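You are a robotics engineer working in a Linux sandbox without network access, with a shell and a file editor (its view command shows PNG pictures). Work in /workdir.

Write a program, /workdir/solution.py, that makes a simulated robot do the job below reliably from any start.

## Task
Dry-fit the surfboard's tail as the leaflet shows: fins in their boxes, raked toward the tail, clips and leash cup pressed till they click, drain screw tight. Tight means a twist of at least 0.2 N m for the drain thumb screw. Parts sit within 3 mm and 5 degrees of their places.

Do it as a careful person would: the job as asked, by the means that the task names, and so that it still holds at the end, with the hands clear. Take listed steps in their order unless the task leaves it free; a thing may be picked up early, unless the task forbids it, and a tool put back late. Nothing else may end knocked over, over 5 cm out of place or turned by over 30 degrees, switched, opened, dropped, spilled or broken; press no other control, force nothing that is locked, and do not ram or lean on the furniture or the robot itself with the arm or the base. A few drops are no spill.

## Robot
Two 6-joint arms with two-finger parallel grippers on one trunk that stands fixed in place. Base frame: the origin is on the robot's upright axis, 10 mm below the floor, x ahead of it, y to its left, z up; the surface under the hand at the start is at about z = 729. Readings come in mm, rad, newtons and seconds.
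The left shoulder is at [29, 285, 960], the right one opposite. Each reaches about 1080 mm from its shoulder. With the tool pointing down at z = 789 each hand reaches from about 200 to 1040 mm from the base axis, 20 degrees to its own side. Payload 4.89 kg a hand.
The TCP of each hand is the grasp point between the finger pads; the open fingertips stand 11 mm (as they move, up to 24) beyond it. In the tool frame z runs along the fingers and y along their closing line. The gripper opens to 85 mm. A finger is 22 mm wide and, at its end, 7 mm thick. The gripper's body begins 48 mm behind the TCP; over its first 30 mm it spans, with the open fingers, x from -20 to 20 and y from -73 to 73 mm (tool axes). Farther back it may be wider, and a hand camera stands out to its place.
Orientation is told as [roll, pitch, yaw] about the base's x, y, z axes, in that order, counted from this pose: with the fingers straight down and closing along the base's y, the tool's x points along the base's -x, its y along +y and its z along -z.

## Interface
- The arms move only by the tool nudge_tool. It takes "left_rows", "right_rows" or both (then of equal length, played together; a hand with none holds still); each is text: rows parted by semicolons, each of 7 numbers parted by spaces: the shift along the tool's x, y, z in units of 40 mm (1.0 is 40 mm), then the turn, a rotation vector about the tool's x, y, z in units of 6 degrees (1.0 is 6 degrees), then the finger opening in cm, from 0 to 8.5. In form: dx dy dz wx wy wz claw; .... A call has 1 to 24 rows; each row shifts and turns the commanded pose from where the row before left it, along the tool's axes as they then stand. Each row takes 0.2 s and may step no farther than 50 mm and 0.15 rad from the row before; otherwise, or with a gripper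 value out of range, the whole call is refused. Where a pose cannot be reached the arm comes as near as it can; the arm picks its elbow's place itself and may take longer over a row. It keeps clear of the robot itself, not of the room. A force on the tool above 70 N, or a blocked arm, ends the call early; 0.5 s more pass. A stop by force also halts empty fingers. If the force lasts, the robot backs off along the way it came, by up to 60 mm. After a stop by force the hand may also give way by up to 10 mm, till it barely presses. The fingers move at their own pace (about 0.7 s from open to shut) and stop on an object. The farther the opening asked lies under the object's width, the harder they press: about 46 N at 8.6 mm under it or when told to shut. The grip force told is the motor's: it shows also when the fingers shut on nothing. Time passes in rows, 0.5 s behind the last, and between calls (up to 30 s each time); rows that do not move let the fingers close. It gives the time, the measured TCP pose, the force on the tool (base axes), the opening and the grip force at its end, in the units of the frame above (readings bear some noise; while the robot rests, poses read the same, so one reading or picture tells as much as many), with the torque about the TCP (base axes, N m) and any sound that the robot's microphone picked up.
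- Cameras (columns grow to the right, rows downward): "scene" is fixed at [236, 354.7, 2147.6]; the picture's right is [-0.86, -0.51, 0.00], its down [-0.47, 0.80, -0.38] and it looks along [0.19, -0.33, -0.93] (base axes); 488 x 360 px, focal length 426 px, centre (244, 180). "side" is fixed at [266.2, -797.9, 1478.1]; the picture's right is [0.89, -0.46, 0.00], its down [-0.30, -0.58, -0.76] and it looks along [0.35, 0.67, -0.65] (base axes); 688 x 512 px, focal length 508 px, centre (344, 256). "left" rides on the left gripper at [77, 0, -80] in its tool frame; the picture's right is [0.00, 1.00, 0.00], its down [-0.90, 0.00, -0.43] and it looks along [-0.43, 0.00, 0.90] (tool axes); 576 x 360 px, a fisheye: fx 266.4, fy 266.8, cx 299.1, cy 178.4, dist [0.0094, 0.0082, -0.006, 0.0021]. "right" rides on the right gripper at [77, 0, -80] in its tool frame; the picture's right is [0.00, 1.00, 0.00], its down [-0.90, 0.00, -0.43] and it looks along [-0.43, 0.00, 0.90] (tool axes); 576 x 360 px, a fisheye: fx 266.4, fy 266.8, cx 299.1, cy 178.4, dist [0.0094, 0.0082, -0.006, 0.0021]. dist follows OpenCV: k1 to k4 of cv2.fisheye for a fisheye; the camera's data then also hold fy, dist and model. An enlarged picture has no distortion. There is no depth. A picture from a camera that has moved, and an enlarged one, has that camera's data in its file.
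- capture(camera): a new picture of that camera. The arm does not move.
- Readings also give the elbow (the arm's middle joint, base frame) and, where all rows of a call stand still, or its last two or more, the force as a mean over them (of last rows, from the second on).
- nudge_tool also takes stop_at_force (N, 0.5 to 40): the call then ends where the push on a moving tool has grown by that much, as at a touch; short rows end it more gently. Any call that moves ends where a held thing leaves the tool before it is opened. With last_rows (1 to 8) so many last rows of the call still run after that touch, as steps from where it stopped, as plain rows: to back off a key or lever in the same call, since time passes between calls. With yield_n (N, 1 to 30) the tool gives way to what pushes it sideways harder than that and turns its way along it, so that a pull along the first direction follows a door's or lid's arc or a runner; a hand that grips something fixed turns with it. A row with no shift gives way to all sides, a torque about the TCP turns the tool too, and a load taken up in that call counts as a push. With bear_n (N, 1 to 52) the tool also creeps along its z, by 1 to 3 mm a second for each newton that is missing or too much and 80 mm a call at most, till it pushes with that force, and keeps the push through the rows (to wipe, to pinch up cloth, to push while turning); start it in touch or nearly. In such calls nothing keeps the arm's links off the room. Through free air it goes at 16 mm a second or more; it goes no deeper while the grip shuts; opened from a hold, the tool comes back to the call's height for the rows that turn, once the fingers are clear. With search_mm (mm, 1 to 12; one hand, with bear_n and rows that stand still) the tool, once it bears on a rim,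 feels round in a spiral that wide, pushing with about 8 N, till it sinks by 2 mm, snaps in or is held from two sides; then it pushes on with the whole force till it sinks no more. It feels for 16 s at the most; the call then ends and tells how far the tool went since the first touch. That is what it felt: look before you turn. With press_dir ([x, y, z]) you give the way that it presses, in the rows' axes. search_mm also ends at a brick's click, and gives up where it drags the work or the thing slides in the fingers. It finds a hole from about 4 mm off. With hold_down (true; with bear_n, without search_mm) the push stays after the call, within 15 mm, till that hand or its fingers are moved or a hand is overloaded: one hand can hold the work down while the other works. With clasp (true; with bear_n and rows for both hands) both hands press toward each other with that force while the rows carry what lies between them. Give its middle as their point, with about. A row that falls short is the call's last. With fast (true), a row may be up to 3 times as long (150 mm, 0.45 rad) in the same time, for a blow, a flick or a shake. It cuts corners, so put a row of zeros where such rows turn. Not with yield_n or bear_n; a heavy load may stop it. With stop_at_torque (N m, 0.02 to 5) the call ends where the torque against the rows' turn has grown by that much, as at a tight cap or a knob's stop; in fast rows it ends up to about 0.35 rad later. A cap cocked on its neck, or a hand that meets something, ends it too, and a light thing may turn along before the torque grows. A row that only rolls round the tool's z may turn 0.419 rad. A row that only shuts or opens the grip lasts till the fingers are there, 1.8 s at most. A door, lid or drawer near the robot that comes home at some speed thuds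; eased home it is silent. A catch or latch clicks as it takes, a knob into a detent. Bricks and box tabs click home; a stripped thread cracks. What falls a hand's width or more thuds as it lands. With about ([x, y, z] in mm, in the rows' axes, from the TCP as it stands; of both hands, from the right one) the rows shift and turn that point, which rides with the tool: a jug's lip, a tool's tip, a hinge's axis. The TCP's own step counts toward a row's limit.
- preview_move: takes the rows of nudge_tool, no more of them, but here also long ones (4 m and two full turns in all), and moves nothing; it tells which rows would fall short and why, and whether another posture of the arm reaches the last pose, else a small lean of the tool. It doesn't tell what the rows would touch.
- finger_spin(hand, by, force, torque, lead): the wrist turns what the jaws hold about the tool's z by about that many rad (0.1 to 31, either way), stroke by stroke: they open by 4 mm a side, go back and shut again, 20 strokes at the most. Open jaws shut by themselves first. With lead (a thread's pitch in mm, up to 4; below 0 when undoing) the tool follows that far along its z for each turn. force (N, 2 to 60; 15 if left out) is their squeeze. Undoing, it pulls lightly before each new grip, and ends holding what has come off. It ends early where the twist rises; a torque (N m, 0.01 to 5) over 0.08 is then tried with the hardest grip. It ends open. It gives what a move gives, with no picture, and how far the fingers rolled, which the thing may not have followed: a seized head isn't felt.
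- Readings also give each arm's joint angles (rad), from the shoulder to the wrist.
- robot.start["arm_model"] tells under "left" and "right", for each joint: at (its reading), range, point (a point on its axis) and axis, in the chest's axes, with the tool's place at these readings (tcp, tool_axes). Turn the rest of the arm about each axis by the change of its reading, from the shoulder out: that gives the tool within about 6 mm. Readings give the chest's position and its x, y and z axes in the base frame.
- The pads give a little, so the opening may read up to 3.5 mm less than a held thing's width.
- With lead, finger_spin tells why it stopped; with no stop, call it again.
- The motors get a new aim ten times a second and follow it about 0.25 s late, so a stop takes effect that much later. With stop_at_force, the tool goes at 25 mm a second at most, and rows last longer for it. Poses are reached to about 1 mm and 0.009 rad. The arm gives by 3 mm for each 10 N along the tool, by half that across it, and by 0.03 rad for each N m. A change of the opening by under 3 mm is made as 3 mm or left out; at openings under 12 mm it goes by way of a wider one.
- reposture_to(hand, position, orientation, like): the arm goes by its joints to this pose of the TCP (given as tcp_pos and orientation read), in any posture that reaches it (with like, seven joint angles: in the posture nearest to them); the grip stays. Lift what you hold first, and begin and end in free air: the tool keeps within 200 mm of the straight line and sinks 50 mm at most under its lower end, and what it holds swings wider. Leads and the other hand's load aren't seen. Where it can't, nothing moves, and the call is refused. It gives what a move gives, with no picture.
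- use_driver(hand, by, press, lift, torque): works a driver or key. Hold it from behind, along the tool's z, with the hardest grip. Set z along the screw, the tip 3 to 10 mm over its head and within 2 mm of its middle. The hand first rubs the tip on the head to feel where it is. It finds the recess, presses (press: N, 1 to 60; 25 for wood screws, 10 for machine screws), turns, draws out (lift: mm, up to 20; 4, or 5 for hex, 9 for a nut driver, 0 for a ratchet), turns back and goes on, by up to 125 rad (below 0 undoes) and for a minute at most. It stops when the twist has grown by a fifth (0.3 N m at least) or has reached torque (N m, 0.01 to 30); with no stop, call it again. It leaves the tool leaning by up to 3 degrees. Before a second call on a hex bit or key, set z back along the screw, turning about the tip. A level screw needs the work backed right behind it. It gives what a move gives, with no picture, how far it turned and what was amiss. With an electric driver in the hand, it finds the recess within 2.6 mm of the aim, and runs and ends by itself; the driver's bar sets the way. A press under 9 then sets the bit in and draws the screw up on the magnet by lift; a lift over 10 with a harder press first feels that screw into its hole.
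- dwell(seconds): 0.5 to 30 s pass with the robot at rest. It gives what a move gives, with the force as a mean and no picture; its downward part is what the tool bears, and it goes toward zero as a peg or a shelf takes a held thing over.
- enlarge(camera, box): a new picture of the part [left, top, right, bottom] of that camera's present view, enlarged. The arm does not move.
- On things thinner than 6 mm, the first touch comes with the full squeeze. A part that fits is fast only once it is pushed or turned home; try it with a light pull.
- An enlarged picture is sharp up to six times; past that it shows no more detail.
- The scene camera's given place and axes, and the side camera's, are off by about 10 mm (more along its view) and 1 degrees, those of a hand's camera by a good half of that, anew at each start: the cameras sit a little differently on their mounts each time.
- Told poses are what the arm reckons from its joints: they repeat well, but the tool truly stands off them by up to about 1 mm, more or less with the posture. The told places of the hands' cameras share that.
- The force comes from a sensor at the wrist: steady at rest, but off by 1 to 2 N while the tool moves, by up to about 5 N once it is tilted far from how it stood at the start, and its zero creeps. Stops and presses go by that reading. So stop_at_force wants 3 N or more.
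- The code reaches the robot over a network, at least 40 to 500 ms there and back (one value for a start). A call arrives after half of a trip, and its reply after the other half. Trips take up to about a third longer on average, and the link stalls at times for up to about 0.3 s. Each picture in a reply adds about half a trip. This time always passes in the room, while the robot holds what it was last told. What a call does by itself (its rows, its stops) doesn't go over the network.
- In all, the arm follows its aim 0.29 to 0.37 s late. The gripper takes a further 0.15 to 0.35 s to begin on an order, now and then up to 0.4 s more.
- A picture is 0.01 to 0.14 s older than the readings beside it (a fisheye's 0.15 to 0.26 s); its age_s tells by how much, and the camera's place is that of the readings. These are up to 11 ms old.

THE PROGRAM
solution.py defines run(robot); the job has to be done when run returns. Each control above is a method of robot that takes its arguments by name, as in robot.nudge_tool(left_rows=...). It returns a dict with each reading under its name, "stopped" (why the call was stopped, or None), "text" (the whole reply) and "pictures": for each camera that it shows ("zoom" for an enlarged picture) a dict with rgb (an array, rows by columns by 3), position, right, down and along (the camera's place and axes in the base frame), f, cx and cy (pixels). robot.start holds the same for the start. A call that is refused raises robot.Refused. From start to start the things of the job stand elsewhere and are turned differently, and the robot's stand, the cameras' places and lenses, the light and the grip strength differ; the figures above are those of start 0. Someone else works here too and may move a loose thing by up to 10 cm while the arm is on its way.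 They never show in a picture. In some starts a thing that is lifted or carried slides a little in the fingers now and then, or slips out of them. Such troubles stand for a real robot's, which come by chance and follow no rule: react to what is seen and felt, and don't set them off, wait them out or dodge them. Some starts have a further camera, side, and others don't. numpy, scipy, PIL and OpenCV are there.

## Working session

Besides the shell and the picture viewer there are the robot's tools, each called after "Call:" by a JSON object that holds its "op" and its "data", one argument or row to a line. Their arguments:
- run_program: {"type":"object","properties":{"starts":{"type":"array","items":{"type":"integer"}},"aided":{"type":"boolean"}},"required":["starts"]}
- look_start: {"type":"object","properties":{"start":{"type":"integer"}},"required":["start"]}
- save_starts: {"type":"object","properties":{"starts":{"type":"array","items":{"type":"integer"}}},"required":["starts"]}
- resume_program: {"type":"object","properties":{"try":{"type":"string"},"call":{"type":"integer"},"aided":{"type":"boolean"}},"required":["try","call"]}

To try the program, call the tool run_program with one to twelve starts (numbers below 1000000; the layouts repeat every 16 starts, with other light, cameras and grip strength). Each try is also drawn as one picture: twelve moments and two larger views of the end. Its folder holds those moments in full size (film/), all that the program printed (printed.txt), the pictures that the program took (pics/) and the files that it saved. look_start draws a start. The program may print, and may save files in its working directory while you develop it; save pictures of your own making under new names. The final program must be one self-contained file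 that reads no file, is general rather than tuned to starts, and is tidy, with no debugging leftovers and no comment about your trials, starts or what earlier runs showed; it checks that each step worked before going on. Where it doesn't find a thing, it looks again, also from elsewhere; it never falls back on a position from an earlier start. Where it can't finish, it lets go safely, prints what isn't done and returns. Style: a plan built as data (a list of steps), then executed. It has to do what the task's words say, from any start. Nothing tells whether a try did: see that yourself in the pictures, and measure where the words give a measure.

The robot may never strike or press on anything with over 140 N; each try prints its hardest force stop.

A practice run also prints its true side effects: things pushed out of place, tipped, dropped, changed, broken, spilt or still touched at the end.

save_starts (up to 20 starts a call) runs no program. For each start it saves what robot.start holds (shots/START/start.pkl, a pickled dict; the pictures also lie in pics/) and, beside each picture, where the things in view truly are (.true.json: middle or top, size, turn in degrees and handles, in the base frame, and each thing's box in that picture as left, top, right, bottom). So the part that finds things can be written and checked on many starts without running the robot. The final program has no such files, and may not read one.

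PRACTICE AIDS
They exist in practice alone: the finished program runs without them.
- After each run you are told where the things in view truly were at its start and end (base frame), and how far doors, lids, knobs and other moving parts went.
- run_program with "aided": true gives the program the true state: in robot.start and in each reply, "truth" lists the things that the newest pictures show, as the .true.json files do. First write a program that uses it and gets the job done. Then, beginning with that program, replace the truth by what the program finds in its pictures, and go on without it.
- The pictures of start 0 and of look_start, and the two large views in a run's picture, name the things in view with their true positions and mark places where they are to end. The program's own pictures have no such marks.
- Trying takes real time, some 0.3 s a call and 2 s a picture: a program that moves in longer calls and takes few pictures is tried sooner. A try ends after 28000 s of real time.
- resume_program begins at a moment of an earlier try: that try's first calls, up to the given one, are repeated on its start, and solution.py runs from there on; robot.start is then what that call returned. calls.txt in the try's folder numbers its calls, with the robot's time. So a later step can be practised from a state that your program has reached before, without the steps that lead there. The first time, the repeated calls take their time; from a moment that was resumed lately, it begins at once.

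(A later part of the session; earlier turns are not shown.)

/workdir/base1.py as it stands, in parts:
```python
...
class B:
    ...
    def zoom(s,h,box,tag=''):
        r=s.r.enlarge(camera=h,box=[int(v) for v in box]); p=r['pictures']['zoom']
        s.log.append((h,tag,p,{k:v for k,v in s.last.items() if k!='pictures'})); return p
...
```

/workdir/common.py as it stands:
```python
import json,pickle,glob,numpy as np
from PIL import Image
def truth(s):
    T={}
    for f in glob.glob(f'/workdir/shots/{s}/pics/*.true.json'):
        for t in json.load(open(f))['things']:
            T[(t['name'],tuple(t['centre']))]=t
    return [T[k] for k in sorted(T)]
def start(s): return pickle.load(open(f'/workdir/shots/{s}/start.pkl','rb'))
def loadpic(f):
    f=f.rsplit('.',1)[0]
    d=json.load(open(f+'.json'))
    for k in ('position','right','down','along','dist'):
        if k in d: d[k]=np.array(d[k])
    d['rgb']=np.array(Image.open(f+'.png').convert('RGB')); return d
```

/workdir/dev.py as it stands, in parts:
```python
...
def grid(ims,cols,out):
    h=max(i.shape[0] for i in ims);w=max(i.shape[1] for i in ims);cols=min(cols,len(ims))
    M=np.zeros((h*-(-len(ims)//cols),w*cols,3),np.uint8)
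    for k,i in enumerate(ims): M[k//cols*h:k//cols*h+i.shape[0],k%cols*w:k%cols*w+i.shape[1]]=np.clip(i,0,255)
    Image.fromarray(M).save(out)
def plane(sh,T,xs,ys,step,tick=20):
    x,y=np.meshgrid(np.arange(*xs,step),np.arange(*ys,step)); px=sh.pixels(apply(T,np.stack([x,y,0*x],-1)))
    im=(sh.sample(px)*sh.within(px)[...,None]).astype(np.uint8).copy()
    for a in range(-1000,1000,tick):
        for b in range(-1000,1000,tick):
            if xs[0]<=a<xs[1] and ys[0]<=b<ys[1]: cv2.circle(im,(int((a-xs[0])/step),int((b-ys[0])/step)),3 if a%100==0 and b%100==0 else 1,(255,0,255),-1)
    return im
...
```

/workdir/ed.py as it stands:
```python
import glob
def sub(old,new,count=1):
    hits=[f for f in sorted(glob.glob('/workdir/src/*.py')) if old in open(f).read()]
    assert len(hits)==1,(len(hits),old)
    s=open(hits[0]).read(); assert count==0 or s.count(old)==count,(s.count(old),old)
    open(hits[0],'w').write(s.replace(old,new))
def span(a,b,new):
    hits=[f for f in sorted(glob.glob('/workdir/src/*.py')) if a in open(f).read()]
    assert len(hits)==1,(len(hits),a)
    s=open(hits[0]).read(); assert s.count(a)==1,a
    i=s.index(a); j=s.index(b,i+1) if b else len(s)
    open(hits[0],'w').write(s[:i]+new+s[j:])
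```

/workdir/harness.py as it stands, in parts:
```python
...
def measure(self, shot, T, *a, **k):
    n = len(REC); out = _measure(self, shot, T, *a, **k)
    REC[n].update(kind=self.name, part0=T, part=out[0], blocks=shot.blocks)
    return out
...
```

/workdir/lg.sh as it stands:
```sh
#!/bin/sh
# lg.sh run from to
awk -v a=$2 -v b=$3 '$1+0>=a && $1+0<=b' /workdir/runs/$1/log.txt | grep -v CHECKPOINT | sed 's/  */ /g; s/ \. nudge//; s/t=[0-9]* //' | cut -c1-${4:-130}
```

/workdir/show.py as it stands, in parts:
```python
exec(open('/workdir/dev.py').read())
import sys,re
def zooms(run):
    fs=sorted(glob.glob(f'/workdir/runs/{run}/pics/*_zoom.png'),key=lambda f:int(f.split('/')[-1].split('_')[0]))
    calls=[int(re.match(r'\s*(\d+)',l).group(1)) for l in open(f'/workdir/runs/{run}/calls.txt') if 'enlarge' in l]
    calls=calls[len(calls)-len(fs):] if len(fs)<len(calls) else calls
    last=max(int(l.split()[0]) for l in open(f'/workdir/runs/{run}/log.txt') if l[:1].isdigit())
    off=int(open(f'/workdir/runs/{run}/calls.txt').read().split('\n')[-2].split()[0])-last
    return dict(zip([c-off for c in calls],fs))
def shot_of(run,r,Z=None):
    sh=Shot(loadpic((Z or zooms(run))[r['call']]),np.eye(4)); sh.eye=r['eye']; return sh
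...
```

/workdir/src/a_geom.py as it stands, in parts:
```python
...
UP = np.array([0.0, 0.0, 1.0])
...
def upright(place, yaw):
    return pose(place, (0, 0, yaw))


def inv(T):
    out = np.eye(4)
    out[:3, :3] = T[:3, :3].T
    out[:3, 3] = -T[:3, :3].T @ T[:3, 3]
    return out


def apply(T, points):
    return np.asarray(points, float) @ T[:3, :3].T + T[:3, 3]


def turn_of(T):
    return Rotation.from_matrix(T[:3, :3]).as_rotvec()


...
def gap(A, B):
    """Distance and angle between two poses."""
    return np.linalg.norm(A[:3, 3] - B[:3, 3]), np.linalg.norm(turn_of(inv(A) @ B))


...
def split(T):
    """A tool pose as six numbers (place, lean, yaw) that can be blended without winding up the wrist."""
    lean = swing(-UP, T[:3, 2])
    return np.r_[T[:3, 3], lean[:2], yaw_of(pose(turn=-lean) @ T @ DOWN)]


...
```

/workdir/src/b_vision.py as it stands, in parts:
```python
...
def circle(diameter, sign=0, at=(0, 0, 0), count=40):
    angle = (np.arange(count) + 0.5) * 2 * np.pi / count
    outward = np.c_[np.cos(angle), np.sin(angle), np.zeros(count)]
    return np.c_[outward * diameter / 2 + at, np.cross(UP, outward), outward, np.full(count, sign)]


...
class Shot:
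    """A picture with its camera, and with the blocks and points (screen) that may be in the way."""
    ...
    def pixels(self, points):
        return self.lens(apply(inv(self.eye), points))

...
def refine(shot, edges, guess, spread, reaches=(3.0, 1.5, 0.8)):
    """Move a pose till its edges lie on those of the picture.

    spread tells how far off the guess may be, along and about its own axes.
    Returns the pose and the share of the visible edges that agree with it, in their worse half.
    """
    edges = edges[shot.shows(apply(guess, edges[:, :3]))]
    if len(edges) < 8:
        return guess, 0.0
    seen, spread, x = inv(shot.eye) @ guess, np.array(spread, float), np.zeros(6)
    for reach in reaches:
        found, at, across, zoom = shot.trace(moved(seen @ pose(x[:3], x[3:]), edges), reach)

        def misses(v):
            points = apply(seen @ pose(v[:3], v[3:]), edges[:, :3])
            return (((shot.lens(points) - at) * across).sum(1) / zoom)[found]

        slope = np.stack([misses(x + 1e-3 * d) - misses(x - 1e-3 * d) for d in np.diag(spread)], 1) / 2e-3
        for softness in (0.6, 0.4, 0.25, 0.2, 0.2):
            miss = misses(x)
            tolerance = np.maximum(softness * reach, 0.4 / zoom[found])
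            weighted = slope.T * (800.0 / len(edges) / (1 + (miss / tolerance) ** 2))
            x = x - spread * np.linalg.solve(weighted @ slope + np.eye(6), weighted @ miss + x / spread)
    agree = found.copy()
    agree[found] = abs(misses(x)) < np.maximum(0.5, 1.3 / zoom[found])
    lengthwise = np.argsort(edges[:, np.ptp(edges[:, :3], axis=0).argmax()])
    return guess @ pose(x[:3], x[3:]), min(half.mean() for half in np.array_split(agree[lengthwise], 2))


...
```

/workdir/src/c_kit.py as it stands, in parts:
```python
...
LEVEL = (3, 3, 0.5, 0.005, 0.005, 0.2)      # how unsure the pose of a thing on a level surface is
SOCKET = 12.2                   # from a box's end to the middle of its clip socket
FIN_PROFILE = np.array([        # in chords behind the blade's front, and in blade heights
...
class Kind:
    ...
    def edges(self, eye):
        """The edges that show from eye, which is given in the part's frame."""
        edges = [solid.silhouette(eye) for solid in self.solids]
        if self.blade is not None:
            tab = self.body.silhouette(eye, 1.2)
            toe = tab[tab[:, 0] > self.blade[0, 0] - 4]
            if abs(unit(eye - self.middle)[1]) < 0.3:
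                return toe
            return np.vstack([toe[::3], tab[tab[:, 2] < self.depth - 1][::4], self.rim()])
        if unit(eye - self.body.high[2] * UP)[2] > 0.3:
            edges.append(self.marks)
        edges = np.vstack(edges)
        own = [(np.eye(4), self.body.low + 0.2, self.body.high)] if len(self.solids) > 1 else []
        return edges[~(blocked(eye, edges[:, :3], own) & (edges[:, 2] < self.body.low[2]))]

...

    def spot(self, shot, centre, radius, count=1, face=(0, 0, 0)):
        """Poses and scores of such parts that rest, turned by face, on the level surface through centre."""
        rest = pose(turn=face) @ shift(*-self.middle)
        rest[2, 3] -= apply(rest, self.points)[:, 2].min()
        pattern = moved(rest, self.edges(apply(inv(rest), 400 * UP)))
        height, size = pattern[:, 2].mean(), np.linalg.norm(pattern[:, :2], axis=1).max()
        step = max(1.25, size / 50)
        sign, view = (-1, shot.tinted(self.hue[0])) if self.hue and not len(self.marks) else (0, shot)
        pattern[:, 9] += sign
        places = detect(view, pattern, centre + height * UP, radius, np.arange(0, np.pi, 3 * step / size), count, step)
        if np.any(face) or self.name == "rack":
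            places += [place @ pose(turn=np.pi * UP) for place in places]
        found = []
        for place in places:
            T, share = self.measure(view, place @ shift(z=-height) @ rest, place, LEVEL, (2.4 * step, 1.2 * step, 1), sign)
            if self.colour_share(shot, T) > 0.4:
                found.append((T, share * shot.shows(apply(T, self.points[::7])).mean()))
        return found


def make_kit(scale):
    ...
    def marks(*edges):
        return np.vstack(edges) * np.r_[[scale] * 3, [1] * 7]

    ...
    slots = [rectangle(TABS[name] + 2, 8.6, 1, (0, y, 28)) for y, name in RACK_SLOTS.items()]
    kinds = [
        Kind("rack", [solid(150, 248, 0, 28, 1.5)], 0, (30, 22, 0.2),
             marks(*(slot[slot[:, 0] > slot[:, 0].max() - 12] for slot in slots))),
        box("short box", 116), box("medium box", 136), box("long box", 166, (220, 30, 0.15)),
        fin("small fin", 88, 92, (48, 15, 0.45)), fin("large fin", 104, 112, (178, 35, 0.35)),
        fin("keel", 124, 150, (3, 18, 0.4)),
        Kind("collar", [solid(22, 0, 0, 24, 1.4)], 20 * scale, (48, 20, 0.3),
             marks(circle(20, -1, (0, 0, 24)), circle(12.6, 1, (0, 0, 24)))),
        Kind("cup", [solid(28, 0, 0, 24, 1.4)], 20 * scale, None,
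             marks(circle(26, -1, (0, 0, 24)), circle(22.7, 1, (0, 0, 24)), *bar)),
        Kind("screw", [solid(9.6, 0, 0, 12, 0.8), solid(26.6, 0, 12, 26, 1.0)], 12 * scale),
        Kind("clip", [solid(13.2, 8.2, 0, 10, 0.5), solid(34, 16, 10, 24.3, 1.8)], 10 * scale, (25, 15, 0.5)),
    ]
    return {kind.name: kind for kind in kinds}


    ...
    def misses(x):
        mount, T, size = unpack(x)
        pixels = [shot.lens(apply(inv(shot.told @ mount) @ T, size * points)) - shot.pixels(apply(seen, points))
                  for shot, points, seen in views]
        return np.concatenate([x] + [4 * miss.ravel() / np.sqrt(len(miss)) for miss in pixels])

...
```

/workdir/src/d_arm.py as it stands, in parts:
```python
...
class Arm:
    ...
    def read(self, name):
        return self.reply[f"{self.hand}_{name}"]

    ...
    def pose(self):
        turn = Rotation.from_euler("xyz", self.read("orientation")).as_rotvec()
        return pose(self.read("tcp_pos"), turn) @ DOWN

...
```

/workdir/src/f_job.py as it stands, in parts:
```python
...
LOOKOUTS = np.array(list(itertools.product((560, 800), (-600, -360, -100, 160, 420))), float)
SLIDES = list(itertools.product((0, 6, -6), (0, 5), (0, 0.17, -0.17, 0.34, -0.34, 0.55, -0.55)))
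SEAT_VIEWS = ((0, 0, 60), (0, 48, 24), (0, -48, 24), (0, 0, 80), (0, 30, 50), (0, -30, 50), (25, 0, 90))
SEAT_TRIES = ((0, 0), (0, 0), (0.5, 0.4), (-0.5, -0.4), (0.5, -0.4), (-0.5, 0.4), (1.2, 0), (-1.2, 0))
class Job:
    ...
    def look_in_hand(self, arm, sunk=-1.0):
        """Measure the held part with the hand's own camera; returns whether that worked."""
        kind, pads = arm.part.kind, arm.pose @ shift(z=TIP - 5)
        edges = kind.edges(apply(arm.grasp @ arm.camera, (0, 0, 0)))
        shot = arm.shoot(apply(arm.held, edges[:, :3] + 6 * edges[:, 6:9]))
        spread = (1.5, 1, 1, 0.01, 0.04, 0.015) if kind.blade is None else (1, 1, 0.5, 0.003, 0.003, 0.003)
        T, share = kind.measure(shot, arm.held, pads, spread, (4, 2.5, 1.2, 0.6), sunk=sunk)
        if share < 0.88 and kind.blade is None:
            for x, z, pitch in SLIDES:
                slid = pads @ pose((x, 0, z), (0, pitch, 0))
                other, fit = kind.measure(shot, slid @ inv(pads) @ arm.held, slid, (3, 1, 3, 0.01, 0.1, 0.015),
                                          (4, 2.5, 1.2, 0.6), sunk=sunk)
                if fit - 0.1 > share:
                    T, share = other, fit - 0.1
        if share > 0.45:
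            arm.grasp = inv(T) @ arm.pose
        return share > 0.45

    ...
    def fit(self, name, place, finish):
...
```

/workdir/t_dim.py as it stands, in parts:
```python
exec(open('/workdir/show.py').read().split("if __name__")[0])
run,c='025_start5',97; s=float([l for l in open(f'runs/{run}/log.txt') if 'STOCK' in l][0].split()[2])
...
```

View /workdir/v/m.png

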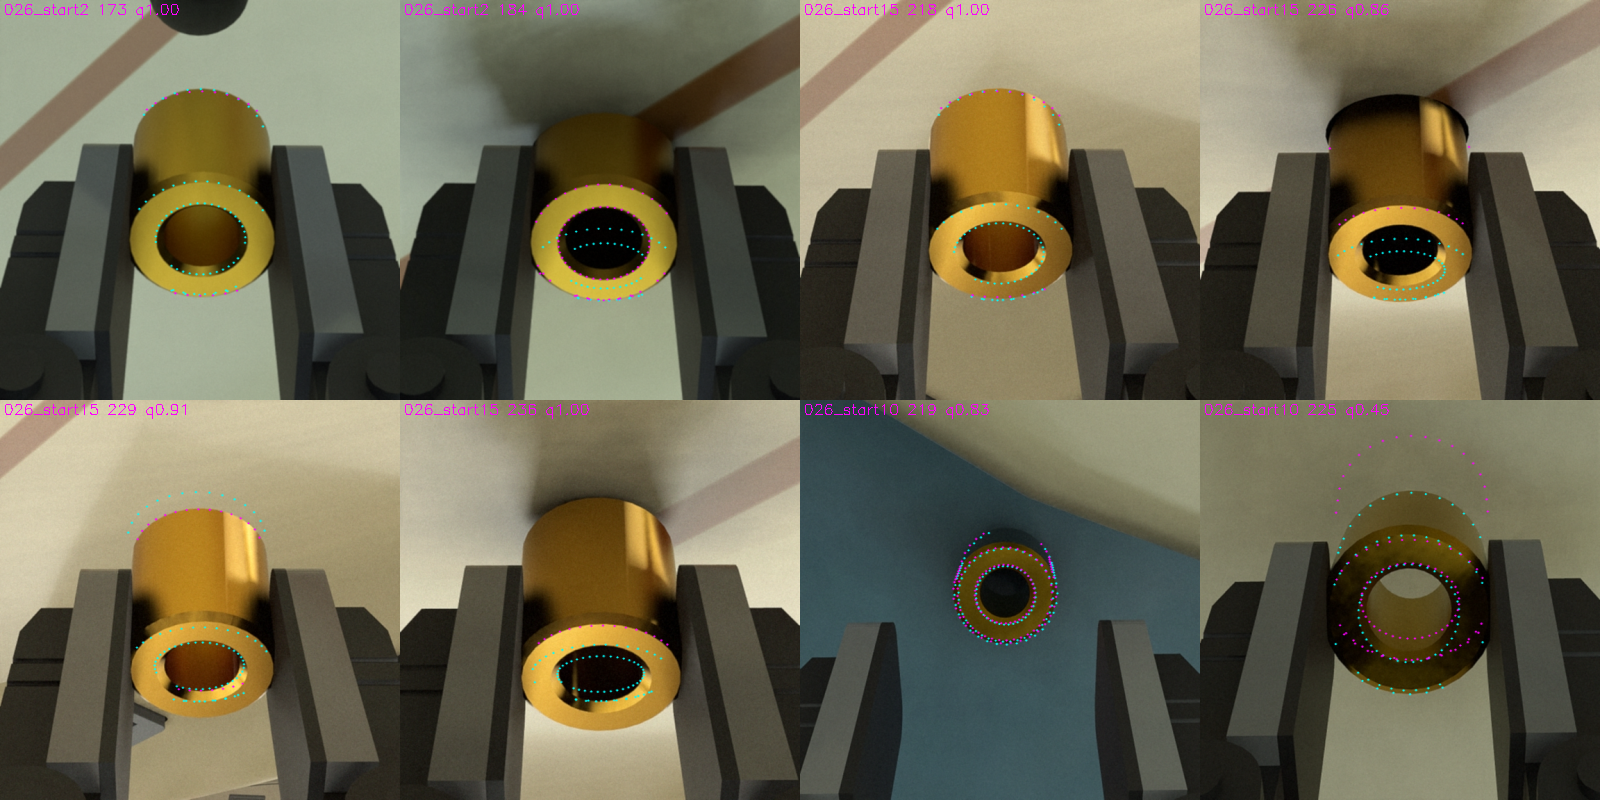

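```bash
cd /workdir && python3 - <<'EOF'
from ed import *
sub("""    agree = found.copy()
    agree[found] = abs(misses(x)) < np.maximum(0.5, 1.3 / zoom[found])
""","""    agree = np.zeros(len(edges))
    agree[found] = np.maximum(0, 1 - (misses(x) / np.maximum(0.7, 1.8 / zoom[found])) ** 2)
""")
sub("marks(circle(20, -1, (0, 0, 24)), circle(12.6, 1, (0, 0, 24)))","marks(*(circle(size, 0, (0, 0, z)) for size, z in ((20, 24), (12.6, 24))))")
sub("self.body.high[2] * UP)[2] > 0.3","self.body.high[2] * UP)[2] > 0.1")
sub("    def spot(self, shot",'''    def gripped(self, shot, T, pads, sunk=-1.0):
        """The pose and score of the part between the pads, where it may have slid from T."""
        if self.blade is not None:
            return self.measure(shot, T, pads, (1, 1, 0.5, 0.003, 0.003, 0.003), (4, 2.5, 1.2, 0.6))
        fits = [self.measure(shot, T, pads, (1.5, 1, 1, 0.01, 0.04, 0.015), (1.5, 1, 0.6, 0.4), sunk=sunk)]
        for x, z, pitch in SLIDES * int(fits[0][1] < 0.85):
            slid = pads @ pose((x, 0, z), (0, pitch, 0))
            other, share = self.measure(shot, slid @ inv(pads) @ T, slid, (3, 1, 3, 0.01, 0.1, 0.015), (4, 2, 1), sunk=sunk)
            if share > fits[0][1]:
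                other, share = self.measure(shot, other, pads, (3, 1, 3, 0.003, 0.1, 0.003), (1, 0.6, 0.4), sunk=sunk)
                fits.append((other, share - 0.1 - 0.2 * gap(T, other)[1]))
        return max(fits, key=lambda fit: fit[1])

    def spot(self, shot''')
span("        spread = (1.5, 1, 1, 0.01, 0.04, 0.015) if kind.blade","        if share > 0.45:","        T, share = kind.gripped(shot, arm.held, pads, sunk)\n")
sub("SLIDES = list(itertools.product((0, 6, -6), (0, 5), (0, 0.17, -0.17, 0.34, -0.34, 0.55, -0.55)))\n","")
sub("SOCKET = 12.2","SLIDES = list(itertools.product((0, 5, -5), (0, 4), (0, 0.17, -0.17, 0.36, -0.36)))     # x, z and pitch in the fingers\nSOCKET = 12.2")
EOF
cat > t_hand.py <<'EOF'
exec(open('/workdir/show.py').read().split("if __name__")[0])
import collections
rng=np.random.default_rng(0); S=collections.defaultdict(list)
for run in sorted(os.path.basename(f) for a in sys.argv[2:] for f in glob.glob(f'runs/{a}*')):
    R=pickle.load(open(f'runs/{run}/rec.pkl','rb')); Z=zooms(run); K=make_kit(scale_of(run)); fresh=False
    for r in R:
        if 'look_at' in r['who']: fresh=True
        if 'look_in_hand' in r['who'] and fresh:
            fresh=False; k=K[r['kind']]
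            if k.blade is not None or not re.search(sys.argv[1],k.name): continue
            sh=shot_of(run,r,Z); sh.blocks=r['blocks']; P=r['guess']
            T,q=k.gripped(sh,r['part0'],P); D=inv(P)@T@inv(r['part0'])@P
            sl=pose((rng.uniform(-5,5),0,rng.uniform(-5,0)),(0,rng.uniform(-.3,.3),0)); T2,q2=k.gripped(sh,P@sl@inv(P)@T,P)
            S[k.name].append((q,D[0,3],D[2,3],100*turn_of(D)[1],np.linalg.norm((inv(T)@T2)[:2,3]),100*gap(T,T2)[1]))
            if q<.6 or abs(turn_of(D)[1])>.06 or np.linalg.norm(D[:3,3])>2.5 or S[k.name][-1][4]>.5: print(run,r['call'],k.name,np.array(S[k.name][-1]),'q2 %.2f'%q2)
for n,v in S.items(): print(n,len(v),'median',np.median(v,0),'std',np.std(v,0))
EOF
cat >> show.py <<'EOF'
EOF
python3 - <<'EOF'
s=open('/workdir/show.py').read()
s=s.replace("import sys,re\n","import sys,re,os\ndef scale_of(run): return float([l for l in open(f'/workdir/runs/{run}/log.txt') if 'STOCK' in l][0].split()[2])\n")
open('/workdir/show.py','w').write(s)
EOF
time python3 t_hand.py . 026
```

```text
026_start10 71 medium box [ 0.85 -0.04  3.87 -0.68  0.03  0.12] q2 0.80
026_start15 218 collar [ 0.97  0.51 -0.27  0.13  0.72  0.93] q2 0.94
026_start15 265 screw [ 0.95  0.07  0.84  0.92  3.37 14.08] q2 0.81
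026_start5 106 long box [  0.83   0.42   0.5  -29.3    0.08   0.38] q2 0.84
026_start5 388 screw [ 0.97  0.35 -0.2   0.93  0.81  2.87] q2 0.81
026_start5 598 clip [ 1.   -0.17 -0.66  1.58  5.92 14.01] q2 0.87
026_start6 137 screw [ 0.95  1.11  0.29  1.26  4.49 29.64] q2 0.85
026_start7 98 long box [ 0.99  0.3  -0.53  0.25  1.25  5.84] q2 0.86
026_start7 452 clip [ 1.    0.42 -0.43  0.69 19.73 17.77] q2 0.88
026_start7 478 clip [ 1.   -0.57 -0.4   1.73  6.6  40.11] q2 0.85
026_start7 511 clip [ 1.    0.02  0.08  1.5   2.21 18.07] q2 1.00
026_start7 547 clip [ 1.   -0.52 -1.07  0.79  3.36  1.3 ] q2 0.89
026_start8 120 long box [ 0.98 -0.29  0.12 -0.32  1.07  4.76] q2 0.97
026_start8 224 cup [ 0.7  -0.46  0.59 -0.24  3.83  6.3 ] q2 0.59
026_start8 497 clip [ 0.98 -0.21  0.1   2.57  1.97  7.32] q2 0.92
026_start8 522 clip [ 0.99 -1.38  0.51  0.68  3.2  20.74] q2 0.89
026_start8 547 clip [ 0.88  1.53 -0.27 -0.62  0.86  8.52] q2 0.95
026_start9 122 long box [ 0.98  0.31 -0.13  1.38  1.45  6.69] q2 0.87
026_start9 196 collar [ 0.99  0.17  0.75 -0.13  1.08  0.4 ] q2 0.89
026_start9 501 clip [ 1.   -0.2  -0.15  2.4   6.27 40.5 ] q2 0.83
026_start9 531 clip [ 0.99  0.44  0.38  1.7   2.41 17.89] q2 0.90
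026_start9 562 clip [ 1.   -0.87  0.71  1.18  4.54 25.77] q2 0.87
026_start9 587 clip [ 1.    0.99  0.9   2.78  7.41 11.67] q2 0.83
short box 13 median [ 0.97 -0.11 -0.26 -0.21  0.06  0.22] std [0.01 0.58 0.43 0.31 0.04 0.16]
medium box 14 median [ 0.97  0.16  0.09 -0.21  0.04  0.16] std [0.03 0.54 1.13 0.38 0.11 0.47]
long box 8 median [ 0.98  0.11  0.19 -0.15  0.19  0.48] std [0.06 0.51 0.5  9.78 0.57 2.7 ]
collar 8 median [ 0.99  0.16 -0.22  0.09  0.14  0.32] std [0.01 0.3  0.48 0.31 0.37 0.53]
screw 6 median [0.95 0.29 0.02 0.83 0.52 1.95] std [ 0.01  0.36  0.35  0.6   1.76 10.81]
cup 4 median [ 0.71 -0.36  0.07 -0.1   0.07  0.12] std [0.04 0.29 0.28 0.49 1.64 2.68]
clip 17 median [ 1.   -0.21 -0.05  1.5   2.41 11.67] std [ 0.03  0.69  0.5   0.8   4.64 12.64]
real	0m21.357s
user	0m21.427s
sys	0m0.056s
```

```bash
cd /workdir && rm v/m.png; python3 show.py 026_start5 590 598 603 606 611 614 630 716; ./lg.sh 026_start5 592 620 | awk '!(/fit/ && seen[$1]++>0)'; echo; ./lg.sh 026_start5 718 729 160; ./lg.sh 026_start5 505 511
```

```text
592 l [ 464.1 -153.3 788.1] F [ 0.7 0.2 -0.4] w 22.8 
593 l stop=6.0 [ 463.9 -153. 768. ] F [-0.5 0.3 -0.4] w 22.8 
594 l [ 463.9 -153. 768.2] F [-0.1 0.2 -0.1] w 15.2 
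595 l [ 464. -153. 783.1] F [ 0. 0.7 -1.5] w 15.2 
596 l [528.5 445.1 929.4] F [ 0.5 0.4 -0.2] w 15.2 
597 l [528.8 444.3 899.2] F [ 0.2 0.3 -0.3] w 15.2 
598 fit measure 0.38 [0.22 0.46 -1.29 | -0 37 1]
599 fit sight_seat 1.00 [0.81 -2.38 0.14 | -0 0 -0]
600 l [531.8 444.2 852.6] F [ 0.1 0.5 -0.2] w 15.2 
601 l [531.4 444.7 838.2] F [-0.9 0.7 4. ] w 15.2 
602 l stop=10 [531.3 444.7 838.2] F [-0.3 0. 0.9] w 15.2 TOUCH 
603 fit measure 1.00 [-1.67 0.45 1.75 | 1 -47 3]
604 l [531.5 444.7 838.2] F [-0.3 0.5 1.8] w 15.2 
605 l [528.8 444.8 895.4] F [ 0.1 0. -0.4] w 15.2 
606 fit measure 0.75 [0.88 -0.48 -0.67 | -1 25 -2]
607 fit sight_seat 1.00 [0.56 -2.11 0.13 | -0 0 -0]
608 l [532. 443.5 852. ] F [-1. -0.1 -0.6] w 15.2 
609 l [531.3 444.1 838.1] F [-2.6 0.9 5.5] w 15.2 
610 l stop=10 [531.2 444.2 838.1] F [-0.2 0.5 0.2] w 15.2 TOUCH 
611 fit measure 1.00 [-1.62 0.32 1.82 | 1 -46 3]
612 l [531.6 444.1 838.1] F [-1.6 0.8 4.3] w 15.2 
613 l [529.3 444.1 895.7] F [ 0.1 -0.1 -0.8] w 15.2 
614 fit measure 0.88 [0.86 -0.42 -0.68 | 0 14 -1]
615 fit sight_seat 1.00 [0.18 -2.19 0.16 | -0 0 -0]
616 l [532.2 443.4 850.8] F [-0.4 -0.3 -0.3] w 15.2 
617 l [531.8 443.4 838.3] F [-2.9 -0.3 7.5] w 15.2 
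618 l [531.9 443.4 838.2] F [-2.5 -0.8 13. ] w 15.2 
619 l [531.8 443.6 838.2] F [-4.2 -1.1 18.2] w 15.2 
620 l [531.7 443.6 838.1] F [-3. 0.5 23.3] w 15.2 

718 l [532.1 441.4 850. ] F [-0.4 0.8 -0.8] w 15.2 {'stops so far': '1, the hardest at 75 N'}
719 l [531.7 441.6 838.1] F [-1.8 0.5 7.9] w 15.2 {'stops so far': '1, the hardest at 75 N'}
720 l [531.5 441.8 838. ] F [-5.4 0.9 17. ] w 15.2 {'stops so far': '1, the hardest at 75 N'}
721 l [531.9 441.9 837.9] F [-6.2 1.1 24. ] w 15.2 {'stops so far': '1, the hardest at 75 N'}
722 l [532.1 442. 837.9] F [-8.6 -0.5 29.7] w 15.2 {'stops so far': '1, the hardest at 75 N'}
723 l [532. 442.1 837.8] F [-7.5 1.7 36.8] w 15.2 {'stops so far': '1, the hardest at 75 N'}
724 l [532. 441.9 837.8] F [-9.8 4.6 44.9] w 15.2 {'stops so far': '1, the hardest at 75 N'}
725 l [532.1 442.3 837.6] F [-10.5 4.1 50. ] w 15.2 {'stops so far': '1, the hardest at 75 N'}
726 l [532. 442.3 837.6] F [-12.1 8. 54.8] w 15.2 {'stops so far': '1, the hardest at 75 N'}
727 l [532. 442.2 837.5] F [-12.4 11.5 61.5] w 15.2 {'stops so far': '1, the hardest at 75 N'}
728 l [532.1 442.8 838.3] F [-3. -0.1 5.9] w 15.2 the force on the tool passed its limit at 70 N (the readings are from after the stop) {'stops so far': '2, the
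728 SETBACK the left arm was held up: stopped in row 2 (left hand): the force on the tool passed its limit at 70 N (the readings are from after the stop); the c
729 l [532.2 442.9 838.3] F [-4.8 -0.2 6.1] w 15.2 {'stops so far': '2, the hardest at 75 N'}
729 STEP 13 ('clip', 'front left', 'click')
505 l [530.4 393.4 860.4] F [-1.1 0.8 -1.9] w 5.6 
506 l [529.8 393.9 860.4] F [-0.5 0.2 -1.9] w 5.6 
507 l stop=10 [530.1 394.2 844.1] F [-1.4 -0.7 7.6] w 5.6 
508 l [530. 394.2 844.1] F [-0.5 -0.7 0. ] w 22.1 
509 l [529.7 393.7 865.4] F [-0.5 0.9 -1.1] w 22.1 
510 l [530.4 394.5 869.5] F [-0.7 0.1 -1.5] w 22.1 
511 l [530.1 394. 919.6] F [-1.2 -0.7 -0.9] w 22.1 
511 SETBACK the left arm cannot reach that far
511 STEP 10 ('large fin', 'front left', 'inspect')
```

View /workdir/v/m.png

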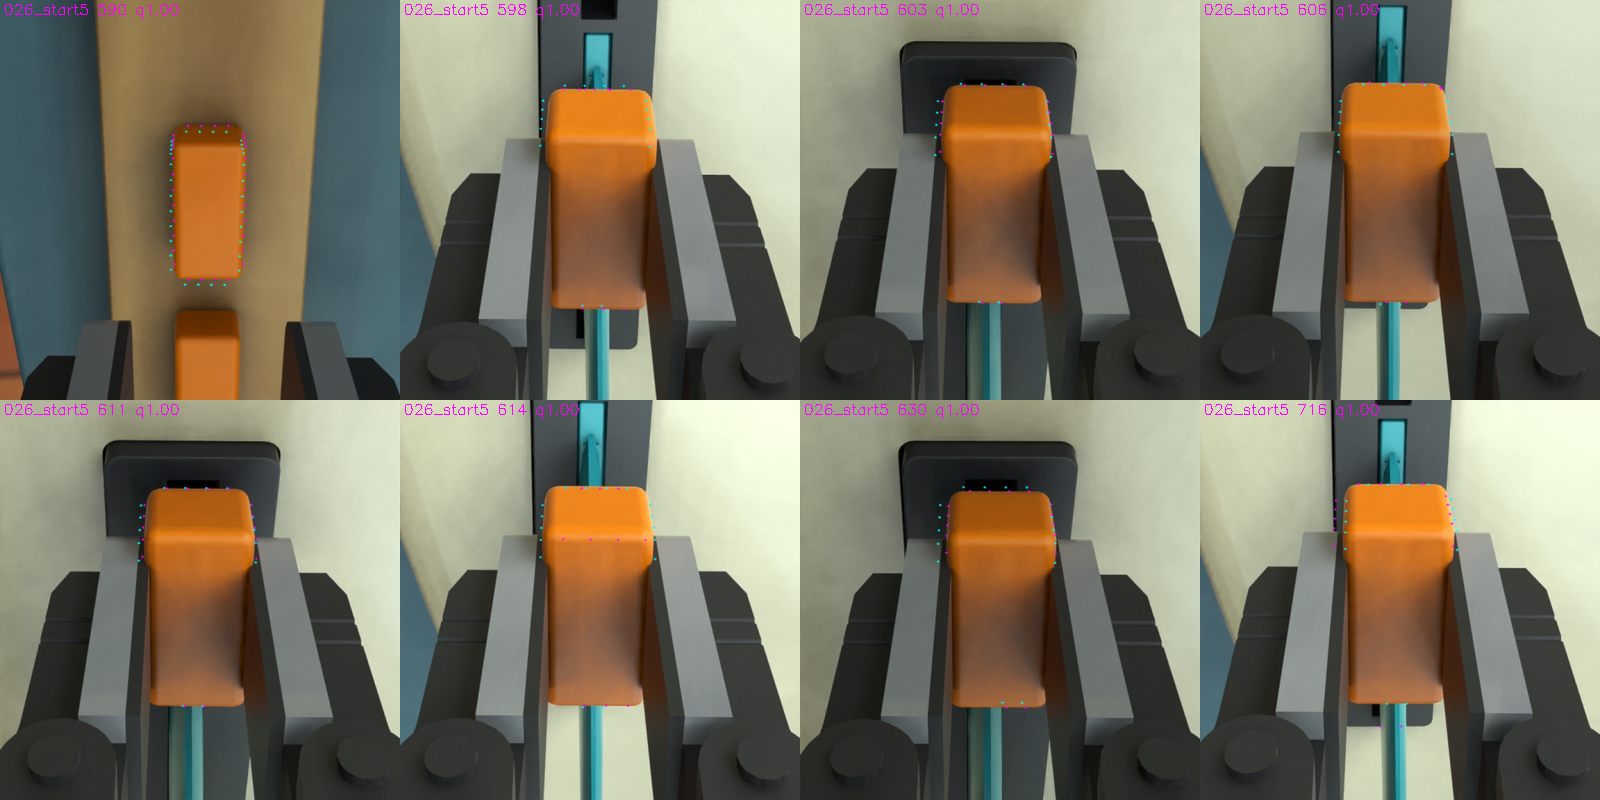

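```bash
cd /workdir && ls runs/026_start2/film | head -30 | tr '\n' ' '; python3 - <<'EOF'
exec(open('/workdir/dev.py').read())
ims=[]
for s in (2,15,9,6,10,13):
    p=loadpic(f'shots/{s}/pics/000_scene.png'); sh=Shot(p,np.eye(4)); z=[t for t in truth(s) if t['name']=='long fin box'][0]['foot_top_z'][0]
    ims.append(plane(sh,upright((0,0,z),-np.pi/2),(-800,800),(200,1300),2.8,100)[::-1])
grid(ims,3,'v/m.png')
EOF
```

```text
00_0s.png 01_27s.png 02_47s.png 03_78s.png 04_111s.png 05_134s.png 06_179s.png 07_219s.png 08_272s.png 09_339s.png 10_403s.png 11_492s.png 
```

View /workdir/v/m.png

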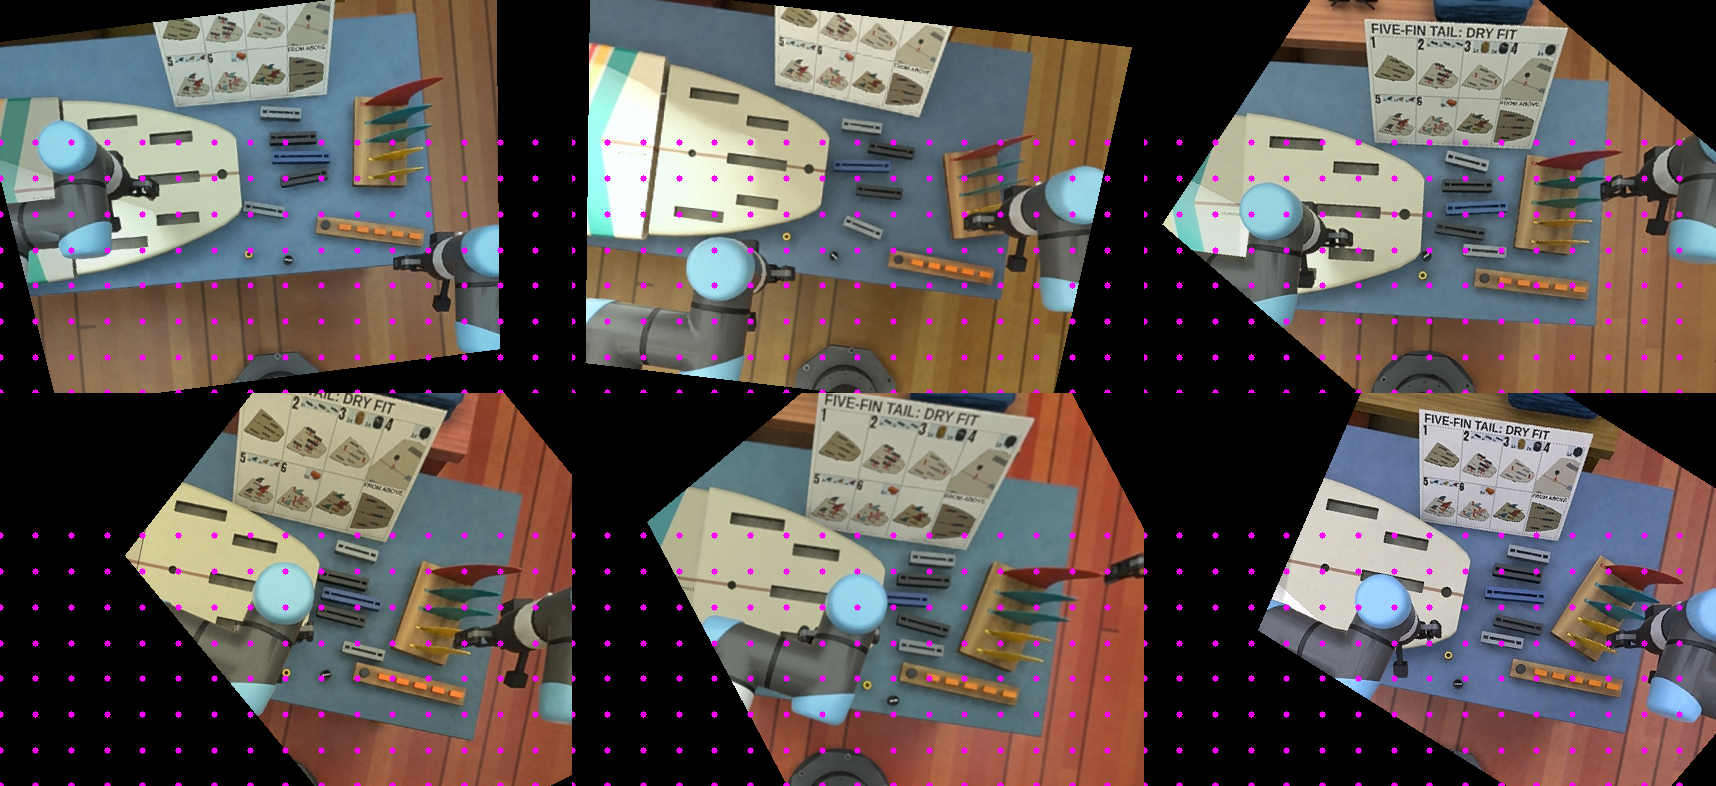

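```bash
cd /workdir && cat t_stock.py | head -30; cat > t_miss.py <<'EOF'
exec(open('/workdir/show.py').read().split("if __name__")[0])
ims=[]
for run,name,xy in (('026_start2','short box',(980,18)),('026_start15','cup',(590,70))):
    R=pickle.load(open(f'runs/{run}/rec.pkl','rb')); Z=zooms(run); k=make_kit(scale_of(run))[name]
    rs=[r for r in R if r.get('kind')==name and np.linalg.norm(r['part'][:2,3]-xy)<45]
    print(run,[(r['call'],round(r['q'],2),round(r['vis'].mean(),2)) for r in rs])
    for r in sorted(rs,key=lambda r:-r['q'])[:3]:
        sh=shot_of(run,r,Z); px=sh.pixels(apply(r['T'],r['edges'][:,:3])); c=(px.min(0)+px.max(0))/2; h=np.ptp(px,axis=0).max()*.8
        f=200/h; im=cv2.warpAffine(sh.image,np.array([[f,0,200-f*c[0]],[0,f,200-f*c[1]]]),(400,400),flags=cv2.INTER_CUBIC).clip(0,255).astype(np.uint8)
        for p in px[r['vis']]: cv2.circle(im,tuple(int(v) for v in (p-c)*f+200),1,(255,0,255),-1)
        ims.append(im)
grid(ims,4,'v/m.png')
EOF
rm v/m.png; python3 t_miss.py; grep -c . runs/026_start2/log.txt; ./lg.sh 026_start2 22 58 60 | tr '\n' ';'
```

```text
exec(open('/workdir/dev.py').read())
import time
A=pickle.load(open('sv.pkl','rb'))
for st,D in A.items():
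    b=Bench(D['board'],D['scale']); t0=time.time()
    for a in D['sv']:
        sh=mkshot(*a); sh.screen=b.furniture['board']; ray=(sh.told@inv(a[2]))[:3,:3]@[-.3,0,.954]; c=sh.eye[:3,3]+ray*(b.table-sh.eye[2,3])/ray[2]
        b.take_stock(sh,c)
    o=[]
    for p in sorted(b.parts,key=lambda p:p.kind.name):
        n=p.kind.name
        e=min(np.linalg.norm(apply(p.pose,p.kind.middle)-t['centre']) for t in truth(st) if t['name']==NAME[n]) if n in NAME else 0
        o.append(f'{n[:7]} {p.score:.2f}/{e:.0f}')
    print(st,round(time.time()-t0),b.missing(),', '.join(o))
026_start2 []
026_start15 [(26, np.float64(0.76), np.float64(1.0)), (26, np.float64(0.32), np.float64(1.0)), (28, np.float64(0.79), np.float64(1.0)), (31, np.float64(0.84), np.float64(0.54)), (36, np.float64(0.63), np.float64(1.0)), (38, np.float64(0.74), np.float64(0.54))]
341
22 r [734. 268. 959.4] F [-0.9 0.9 0.1] w 85.2 ;23 r [726.6 281. 958. ] F [-0.7 0.8 0. ] w 85.2 ;25 r [750. -51.6 999.6] F [ 0.6 -0.2 0.3] w 85.2 ;26 r [ 751.8 -51.3 1000.8] F [ 0.5 -0.2 0.4] w 85.2 ;28 r [625.7 -1.9 998.4] F [ 1.2 -0.2 -0.1] w 85.2 ;30 r [ 700.9 -252.8 998.1] F [ 1.1 -0.4 -0.1] w 85.2 ;32 r [ 811.1 -116.4 1002.4] F [ 0.2 -0.4 -0.1] w 85.2 ;34 r [ 886.1 -268.9 1001.7] F [0. 0.1 0. ] w 85.2 ;36 r [609.4 -99.5 998.4] F [ 0.8 -0.8 0.6] w 85.2 ;38 r [ 398.8 -679.1 1120.1] F [0.3 0.3 0. ] w 85.2 ;39 r [ 400.2 -679.9 1120.2] F [0.2 0. 0.1] w 85.2 ;40 l [ 823.9 168.6 1003.2] F [-0.1 0.3 1.4] w 85.2 ;42 l [ 609.6 160.4 1000. ] F [0.2 0.1 1.2] w 85.2 ;44 l [ 401. 680.3 1120.5] F [ 0.7 -0.2 -0.2] w 85.2 ;45 r [ 836.4 -361.6 1000.5] F [ 1.4 -0.6 0.2] w 85.2 ;47 r [ 609.3 -360.6 998.7] F [ 1. -0.5 -0.1] w 85.2 ;49 r [ 400.3 -680.4 1120.8] F [0.7 0.2 0.1] w 85.2 ;50 l [ 836.1 418.8 1001.8] F [ 0.3 -0.1 0.3] w 85.2 ;52 l [ 609.8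 419.6 1000. ] F [0.2 0.6 0.9] w 85.2 ;54 l [ 401.1 680.7 1120. ] F [ 0.1 0. -0.2] w 85.2 ;55 r [ 823. -594.5 1001.2] F [ 1. -0.7 0. ] w 85.2 ;57 r [ 609.4 -600.8 998.6] F [ 1.2 -0.2 -0.2] w 85.2 ;58 STOCK 0.9658290183623152 ['short box'] ['short box 0.93 7;58 STEP 0 ('short box', 'rear left', 'press');
```

View /workdir/v/m.png

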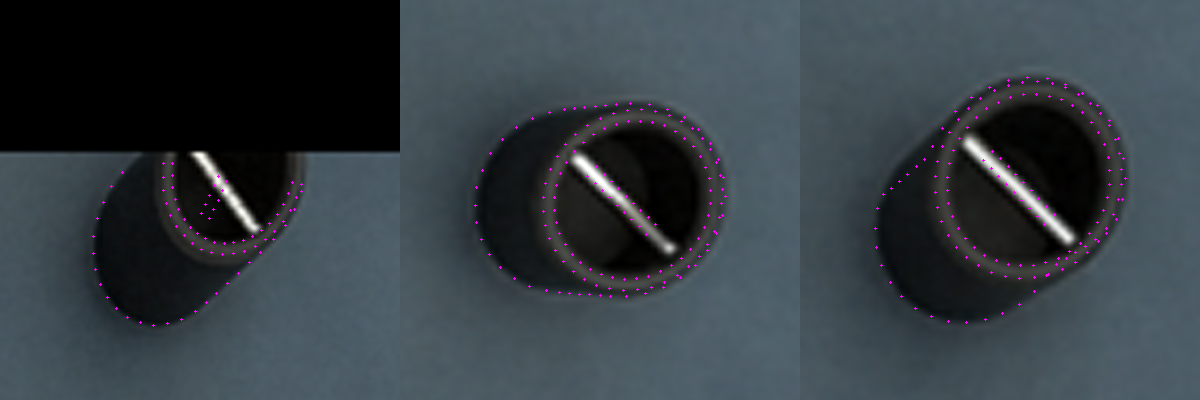

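```bash
cd /workdir && ./lg.sh 026_start5 306 380 100 | awk '!(/fit/ && seen[$1]++>0)' | grep -v " w 85" | tail -42; ./lg.sh 026_start10 96 104; grep -B1 -A1 "left the tool" runs/026_start10/log.txt runs/012*/log.txt runs/023*/log.txt -h | grep nudge | cut -c1-200; grep -h PROUD runs/026*/log.txt | awk '{printf "%s ", $3}'
```

```text
306 fit measure 0.00 [0.00 0.00 0.00 | 0 0 0]
306 SETBACK the cup is not where it was
306 STEP 6 ('cup', 'leash', 'click')
345 l [483.7 -9.1 821.1] F [-0.8 0.4 -0.9] w 34.0 
346 l [486. -8.2 819.8] F [0.1 0.1 0.3] w 34.0 
347 fit measure 1.00 [-0.61 0.93 0.17 | 0 -1 -5]
348 l [485.1 -6.9 779.2] F [0. 0.8 0.1] w 34.0 
349 l stop=6.0 [485.2 -7.1 759.7] F [ 0.4 0.2 -0.1] w 34.0 
350 l [485.2 -7.1 759.8] F [0.1 0.4 0. ] w 26.4 
351 l [485.1 -7.1 774.3] F [-0.6 0.8 -0.6] w 26.4 
352 l [635.3 120.1 858.8] F [-0.2 0.9 -0.6] w 26.4 
353 l [633.2 120.8 859. ] F [ 0.1 0.7 -0.4] w 26.4 
354 fit measure 0.72 [-0.38 0.29 0.23 | -4 1 1]
355 fit sight_seat 1.00 [0.34 0.82 0.09 | -0 0 -0]
356 l [680.4 127. 852.9] F [-0.6 0.4 -0.8] w 26.4 
357 l [679.8 127.3 837.2] F [ 0. -0.5 0.1] w 26.4 
358 l [680.2 127. 837.5] F [-0.9 0.3 -0.9] w 26.4 
359 l [680.8 127.1 837.5] F [ 0.3 0.6 -1.2] w 26.4 
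360 l stop=10 [680.9 127.3 829.5] F [0. 0. 0.4] w 26.4 TOUCH 
361 fit measure 0.23 [2.67 -0.03 0.42 | 0 -93 0]
362 l [680.6 127.1 837.9] F [-0.2 0.3 -0.9] w 26.4 
363 l [681.4 120.4 894.4] F [ 0. 0.7 -0.8] w 26.4 
364 fit measure 0.72 [-0.38 0.25 0.64 | -3 -22 2]
365 fit sight_seat 1.00 [0.13 0.78 0.19 | 0 0 0]
366 l [680.7 127.4 852.7] F [-0.5 -0.4 0.1] w 26.4 
367 l [680.6 127.4 837.5] F [-0.3 0. -0.7] w 26.4 
368 l stop=10 [680.6 128.2 829.7] F [-0.4 -0.2 0.3] w 26.4 TOUCH 
369 fit measure 0.55 [3.16 0.22 -1.41 | 0 -252 0]
370 l [680. 127.4 829.9] F [-0.5 -0.2 -0.3] w 35.3 
371 l [680.3 127.2 854.8] F [-0.4 1.1 -0.8] w 35.3 
372 l [680.8 119.5 851.4] F [ 0.1 1.7 -1.1] w 15.8 
373 l [680.9 119.4 851.5] F [ 0.1 1.6 -0.8] w 15.8 
374 l stop=4 [680.6 119.5 841. ] F [-1. 1.8 0.7] w 15.8 TOUCH 
375 l bear=20 [681.4 119.5 840.5] F [-5.7 3.8 20.8] w 16.8 
376 l bear=36 [681.2 119.5 840.4] F [-9.5 5.1 35.5] w 16.5 
377 l bear=52 [681.2 119.5 840.3] F [-13.3 7. 52.5] w 16.5 
378 l [681.3 119.5 840.3] F [-15.2 7.2 58.6] w 16.5 
378 PROUD 13.9
379 l [680.7 119.5 842.4] F [-0.3 0.4 -0.3] w 16.5 the held thing left the tool 
380 l [680.9 119.3 870.2] F [ 0.4 0.6 -0.4] w 15.8 
380 SETBACK the top of the cup is 13.9 mm off its height
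380 STEP 7 ('screw', 'drain', 'tighten')
96 l [719.3 -88.9 773.7] F [-0.1 0.2 0.3] w 39.9 
97 l stop=6.0 [719.2 -88.5 753.3] F [-0.3 0.1 0.2] w 39.9 
98 l [719.2 -88.4 753.4] F [ 0.1 -0.2 0.1] w 31.1 
99 l [719. -88.6 768.8] F [-0.3 0.5 -0.5] w 31.1 
100 l [720.9 -88.5 768.7] F [-0.3 -0.1 -1. ] w 31.1 
101 l [688.1 66.4 868.8] F [ 0.1 -0.6 0.2] w 0.0 the held thing left the tool 
101 SETBACK the left arm was held up: stopped in row 9 (left hand): the held thing left the tool; the commanded pose is now the me
102 l [688.1 66.2 868.8] F [ 0.6 -0.4 0.3] w 0.0 
103 l [688.1 66.2 868.8] F [ 0.4 -0.8 0. ] w 8.0 
103 STEP 2 ('long box', 'middle', 'press')
104 l [736.8 65.5 986.5] F [-0.9 -0.3 -0.8] w 85.0 
100    . nudge l t=212  [720.9 -88.5 768.7] F [-0.3 -0.1 -1. ] w 31.1  
101    . nudge l t=215  [688.1  66.4 868.8] F [ 0.1 -0.6  0.2] w 0.0 the held thing left the tool 
102    . nudge l t=216  [688.1  66.2 868.8] F [ 0.6 -0.4  0.3] w 0.0  
211    . nudge l t=433  [483.2  -4.5 768.9] F [-0.1  0.2 -1. ] w 22.4  
212    . nudge l t=435  [521.8  48.4 856.2] F [-0.6 -0.1 -0.1] w 0.0 the held thing left the tool 
213    . nudge l t=436  [521.7  48.4 856. ] F [-0.6 -0.4  0.1] w 0.0  
32    . nudge l t=75  [ 533.6 -108.8  817.3] F [ 0.7  0.1 -0.6] w 22.4  {"left joints allow a turn about the tool's z of": [2.618, -3.316]}
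33    . nudge l t=78  [667.8 128.9 894.5] F [0.6 0.3 0.3] w 0.0 stopped in row 10 (left hand): the held thing left the tool; the commanded pose is now the measured one {"left joints allow a turn about
401    . nudge r t=954  [ 400.  -680.1 1119.8] F [-0.6  0.9 -0.5] w 84.7  
402    . nudge l t=957  [ 693.  -129.9  976.6] F [ 0.3  0.5 -0.6] w 0.0 the held thing left the tool {'heard': 'thud'}
-0.4 -0.3 -0.4 -0.4 -0.3 -0.5 -0.4 -0.2 -0.4 -0.1 13.3 13.7 13.8 -0.4 -0.2 0.1 -0.6 -0.5 -0.7 -0.6 -0.8 -0.6 -0.8 13.9 0.1 -0.3 -0.1 -0.3 -0.7 -0.8 -0.8 -0.5 -0.6 -1.1 -1.0 -1.1 -0.9 -1.2 -1.1 -1.1 0.7 0.1 0.3 -0.0 0.4 -0.2 0.6 -0.4 -0.7 -0.2 -0.1 -0.6 0.0 0.0 0.1 -0.0 -0.1 -0.2 -0.3 -0.7 -0.5 -0.2 -0.3 
```

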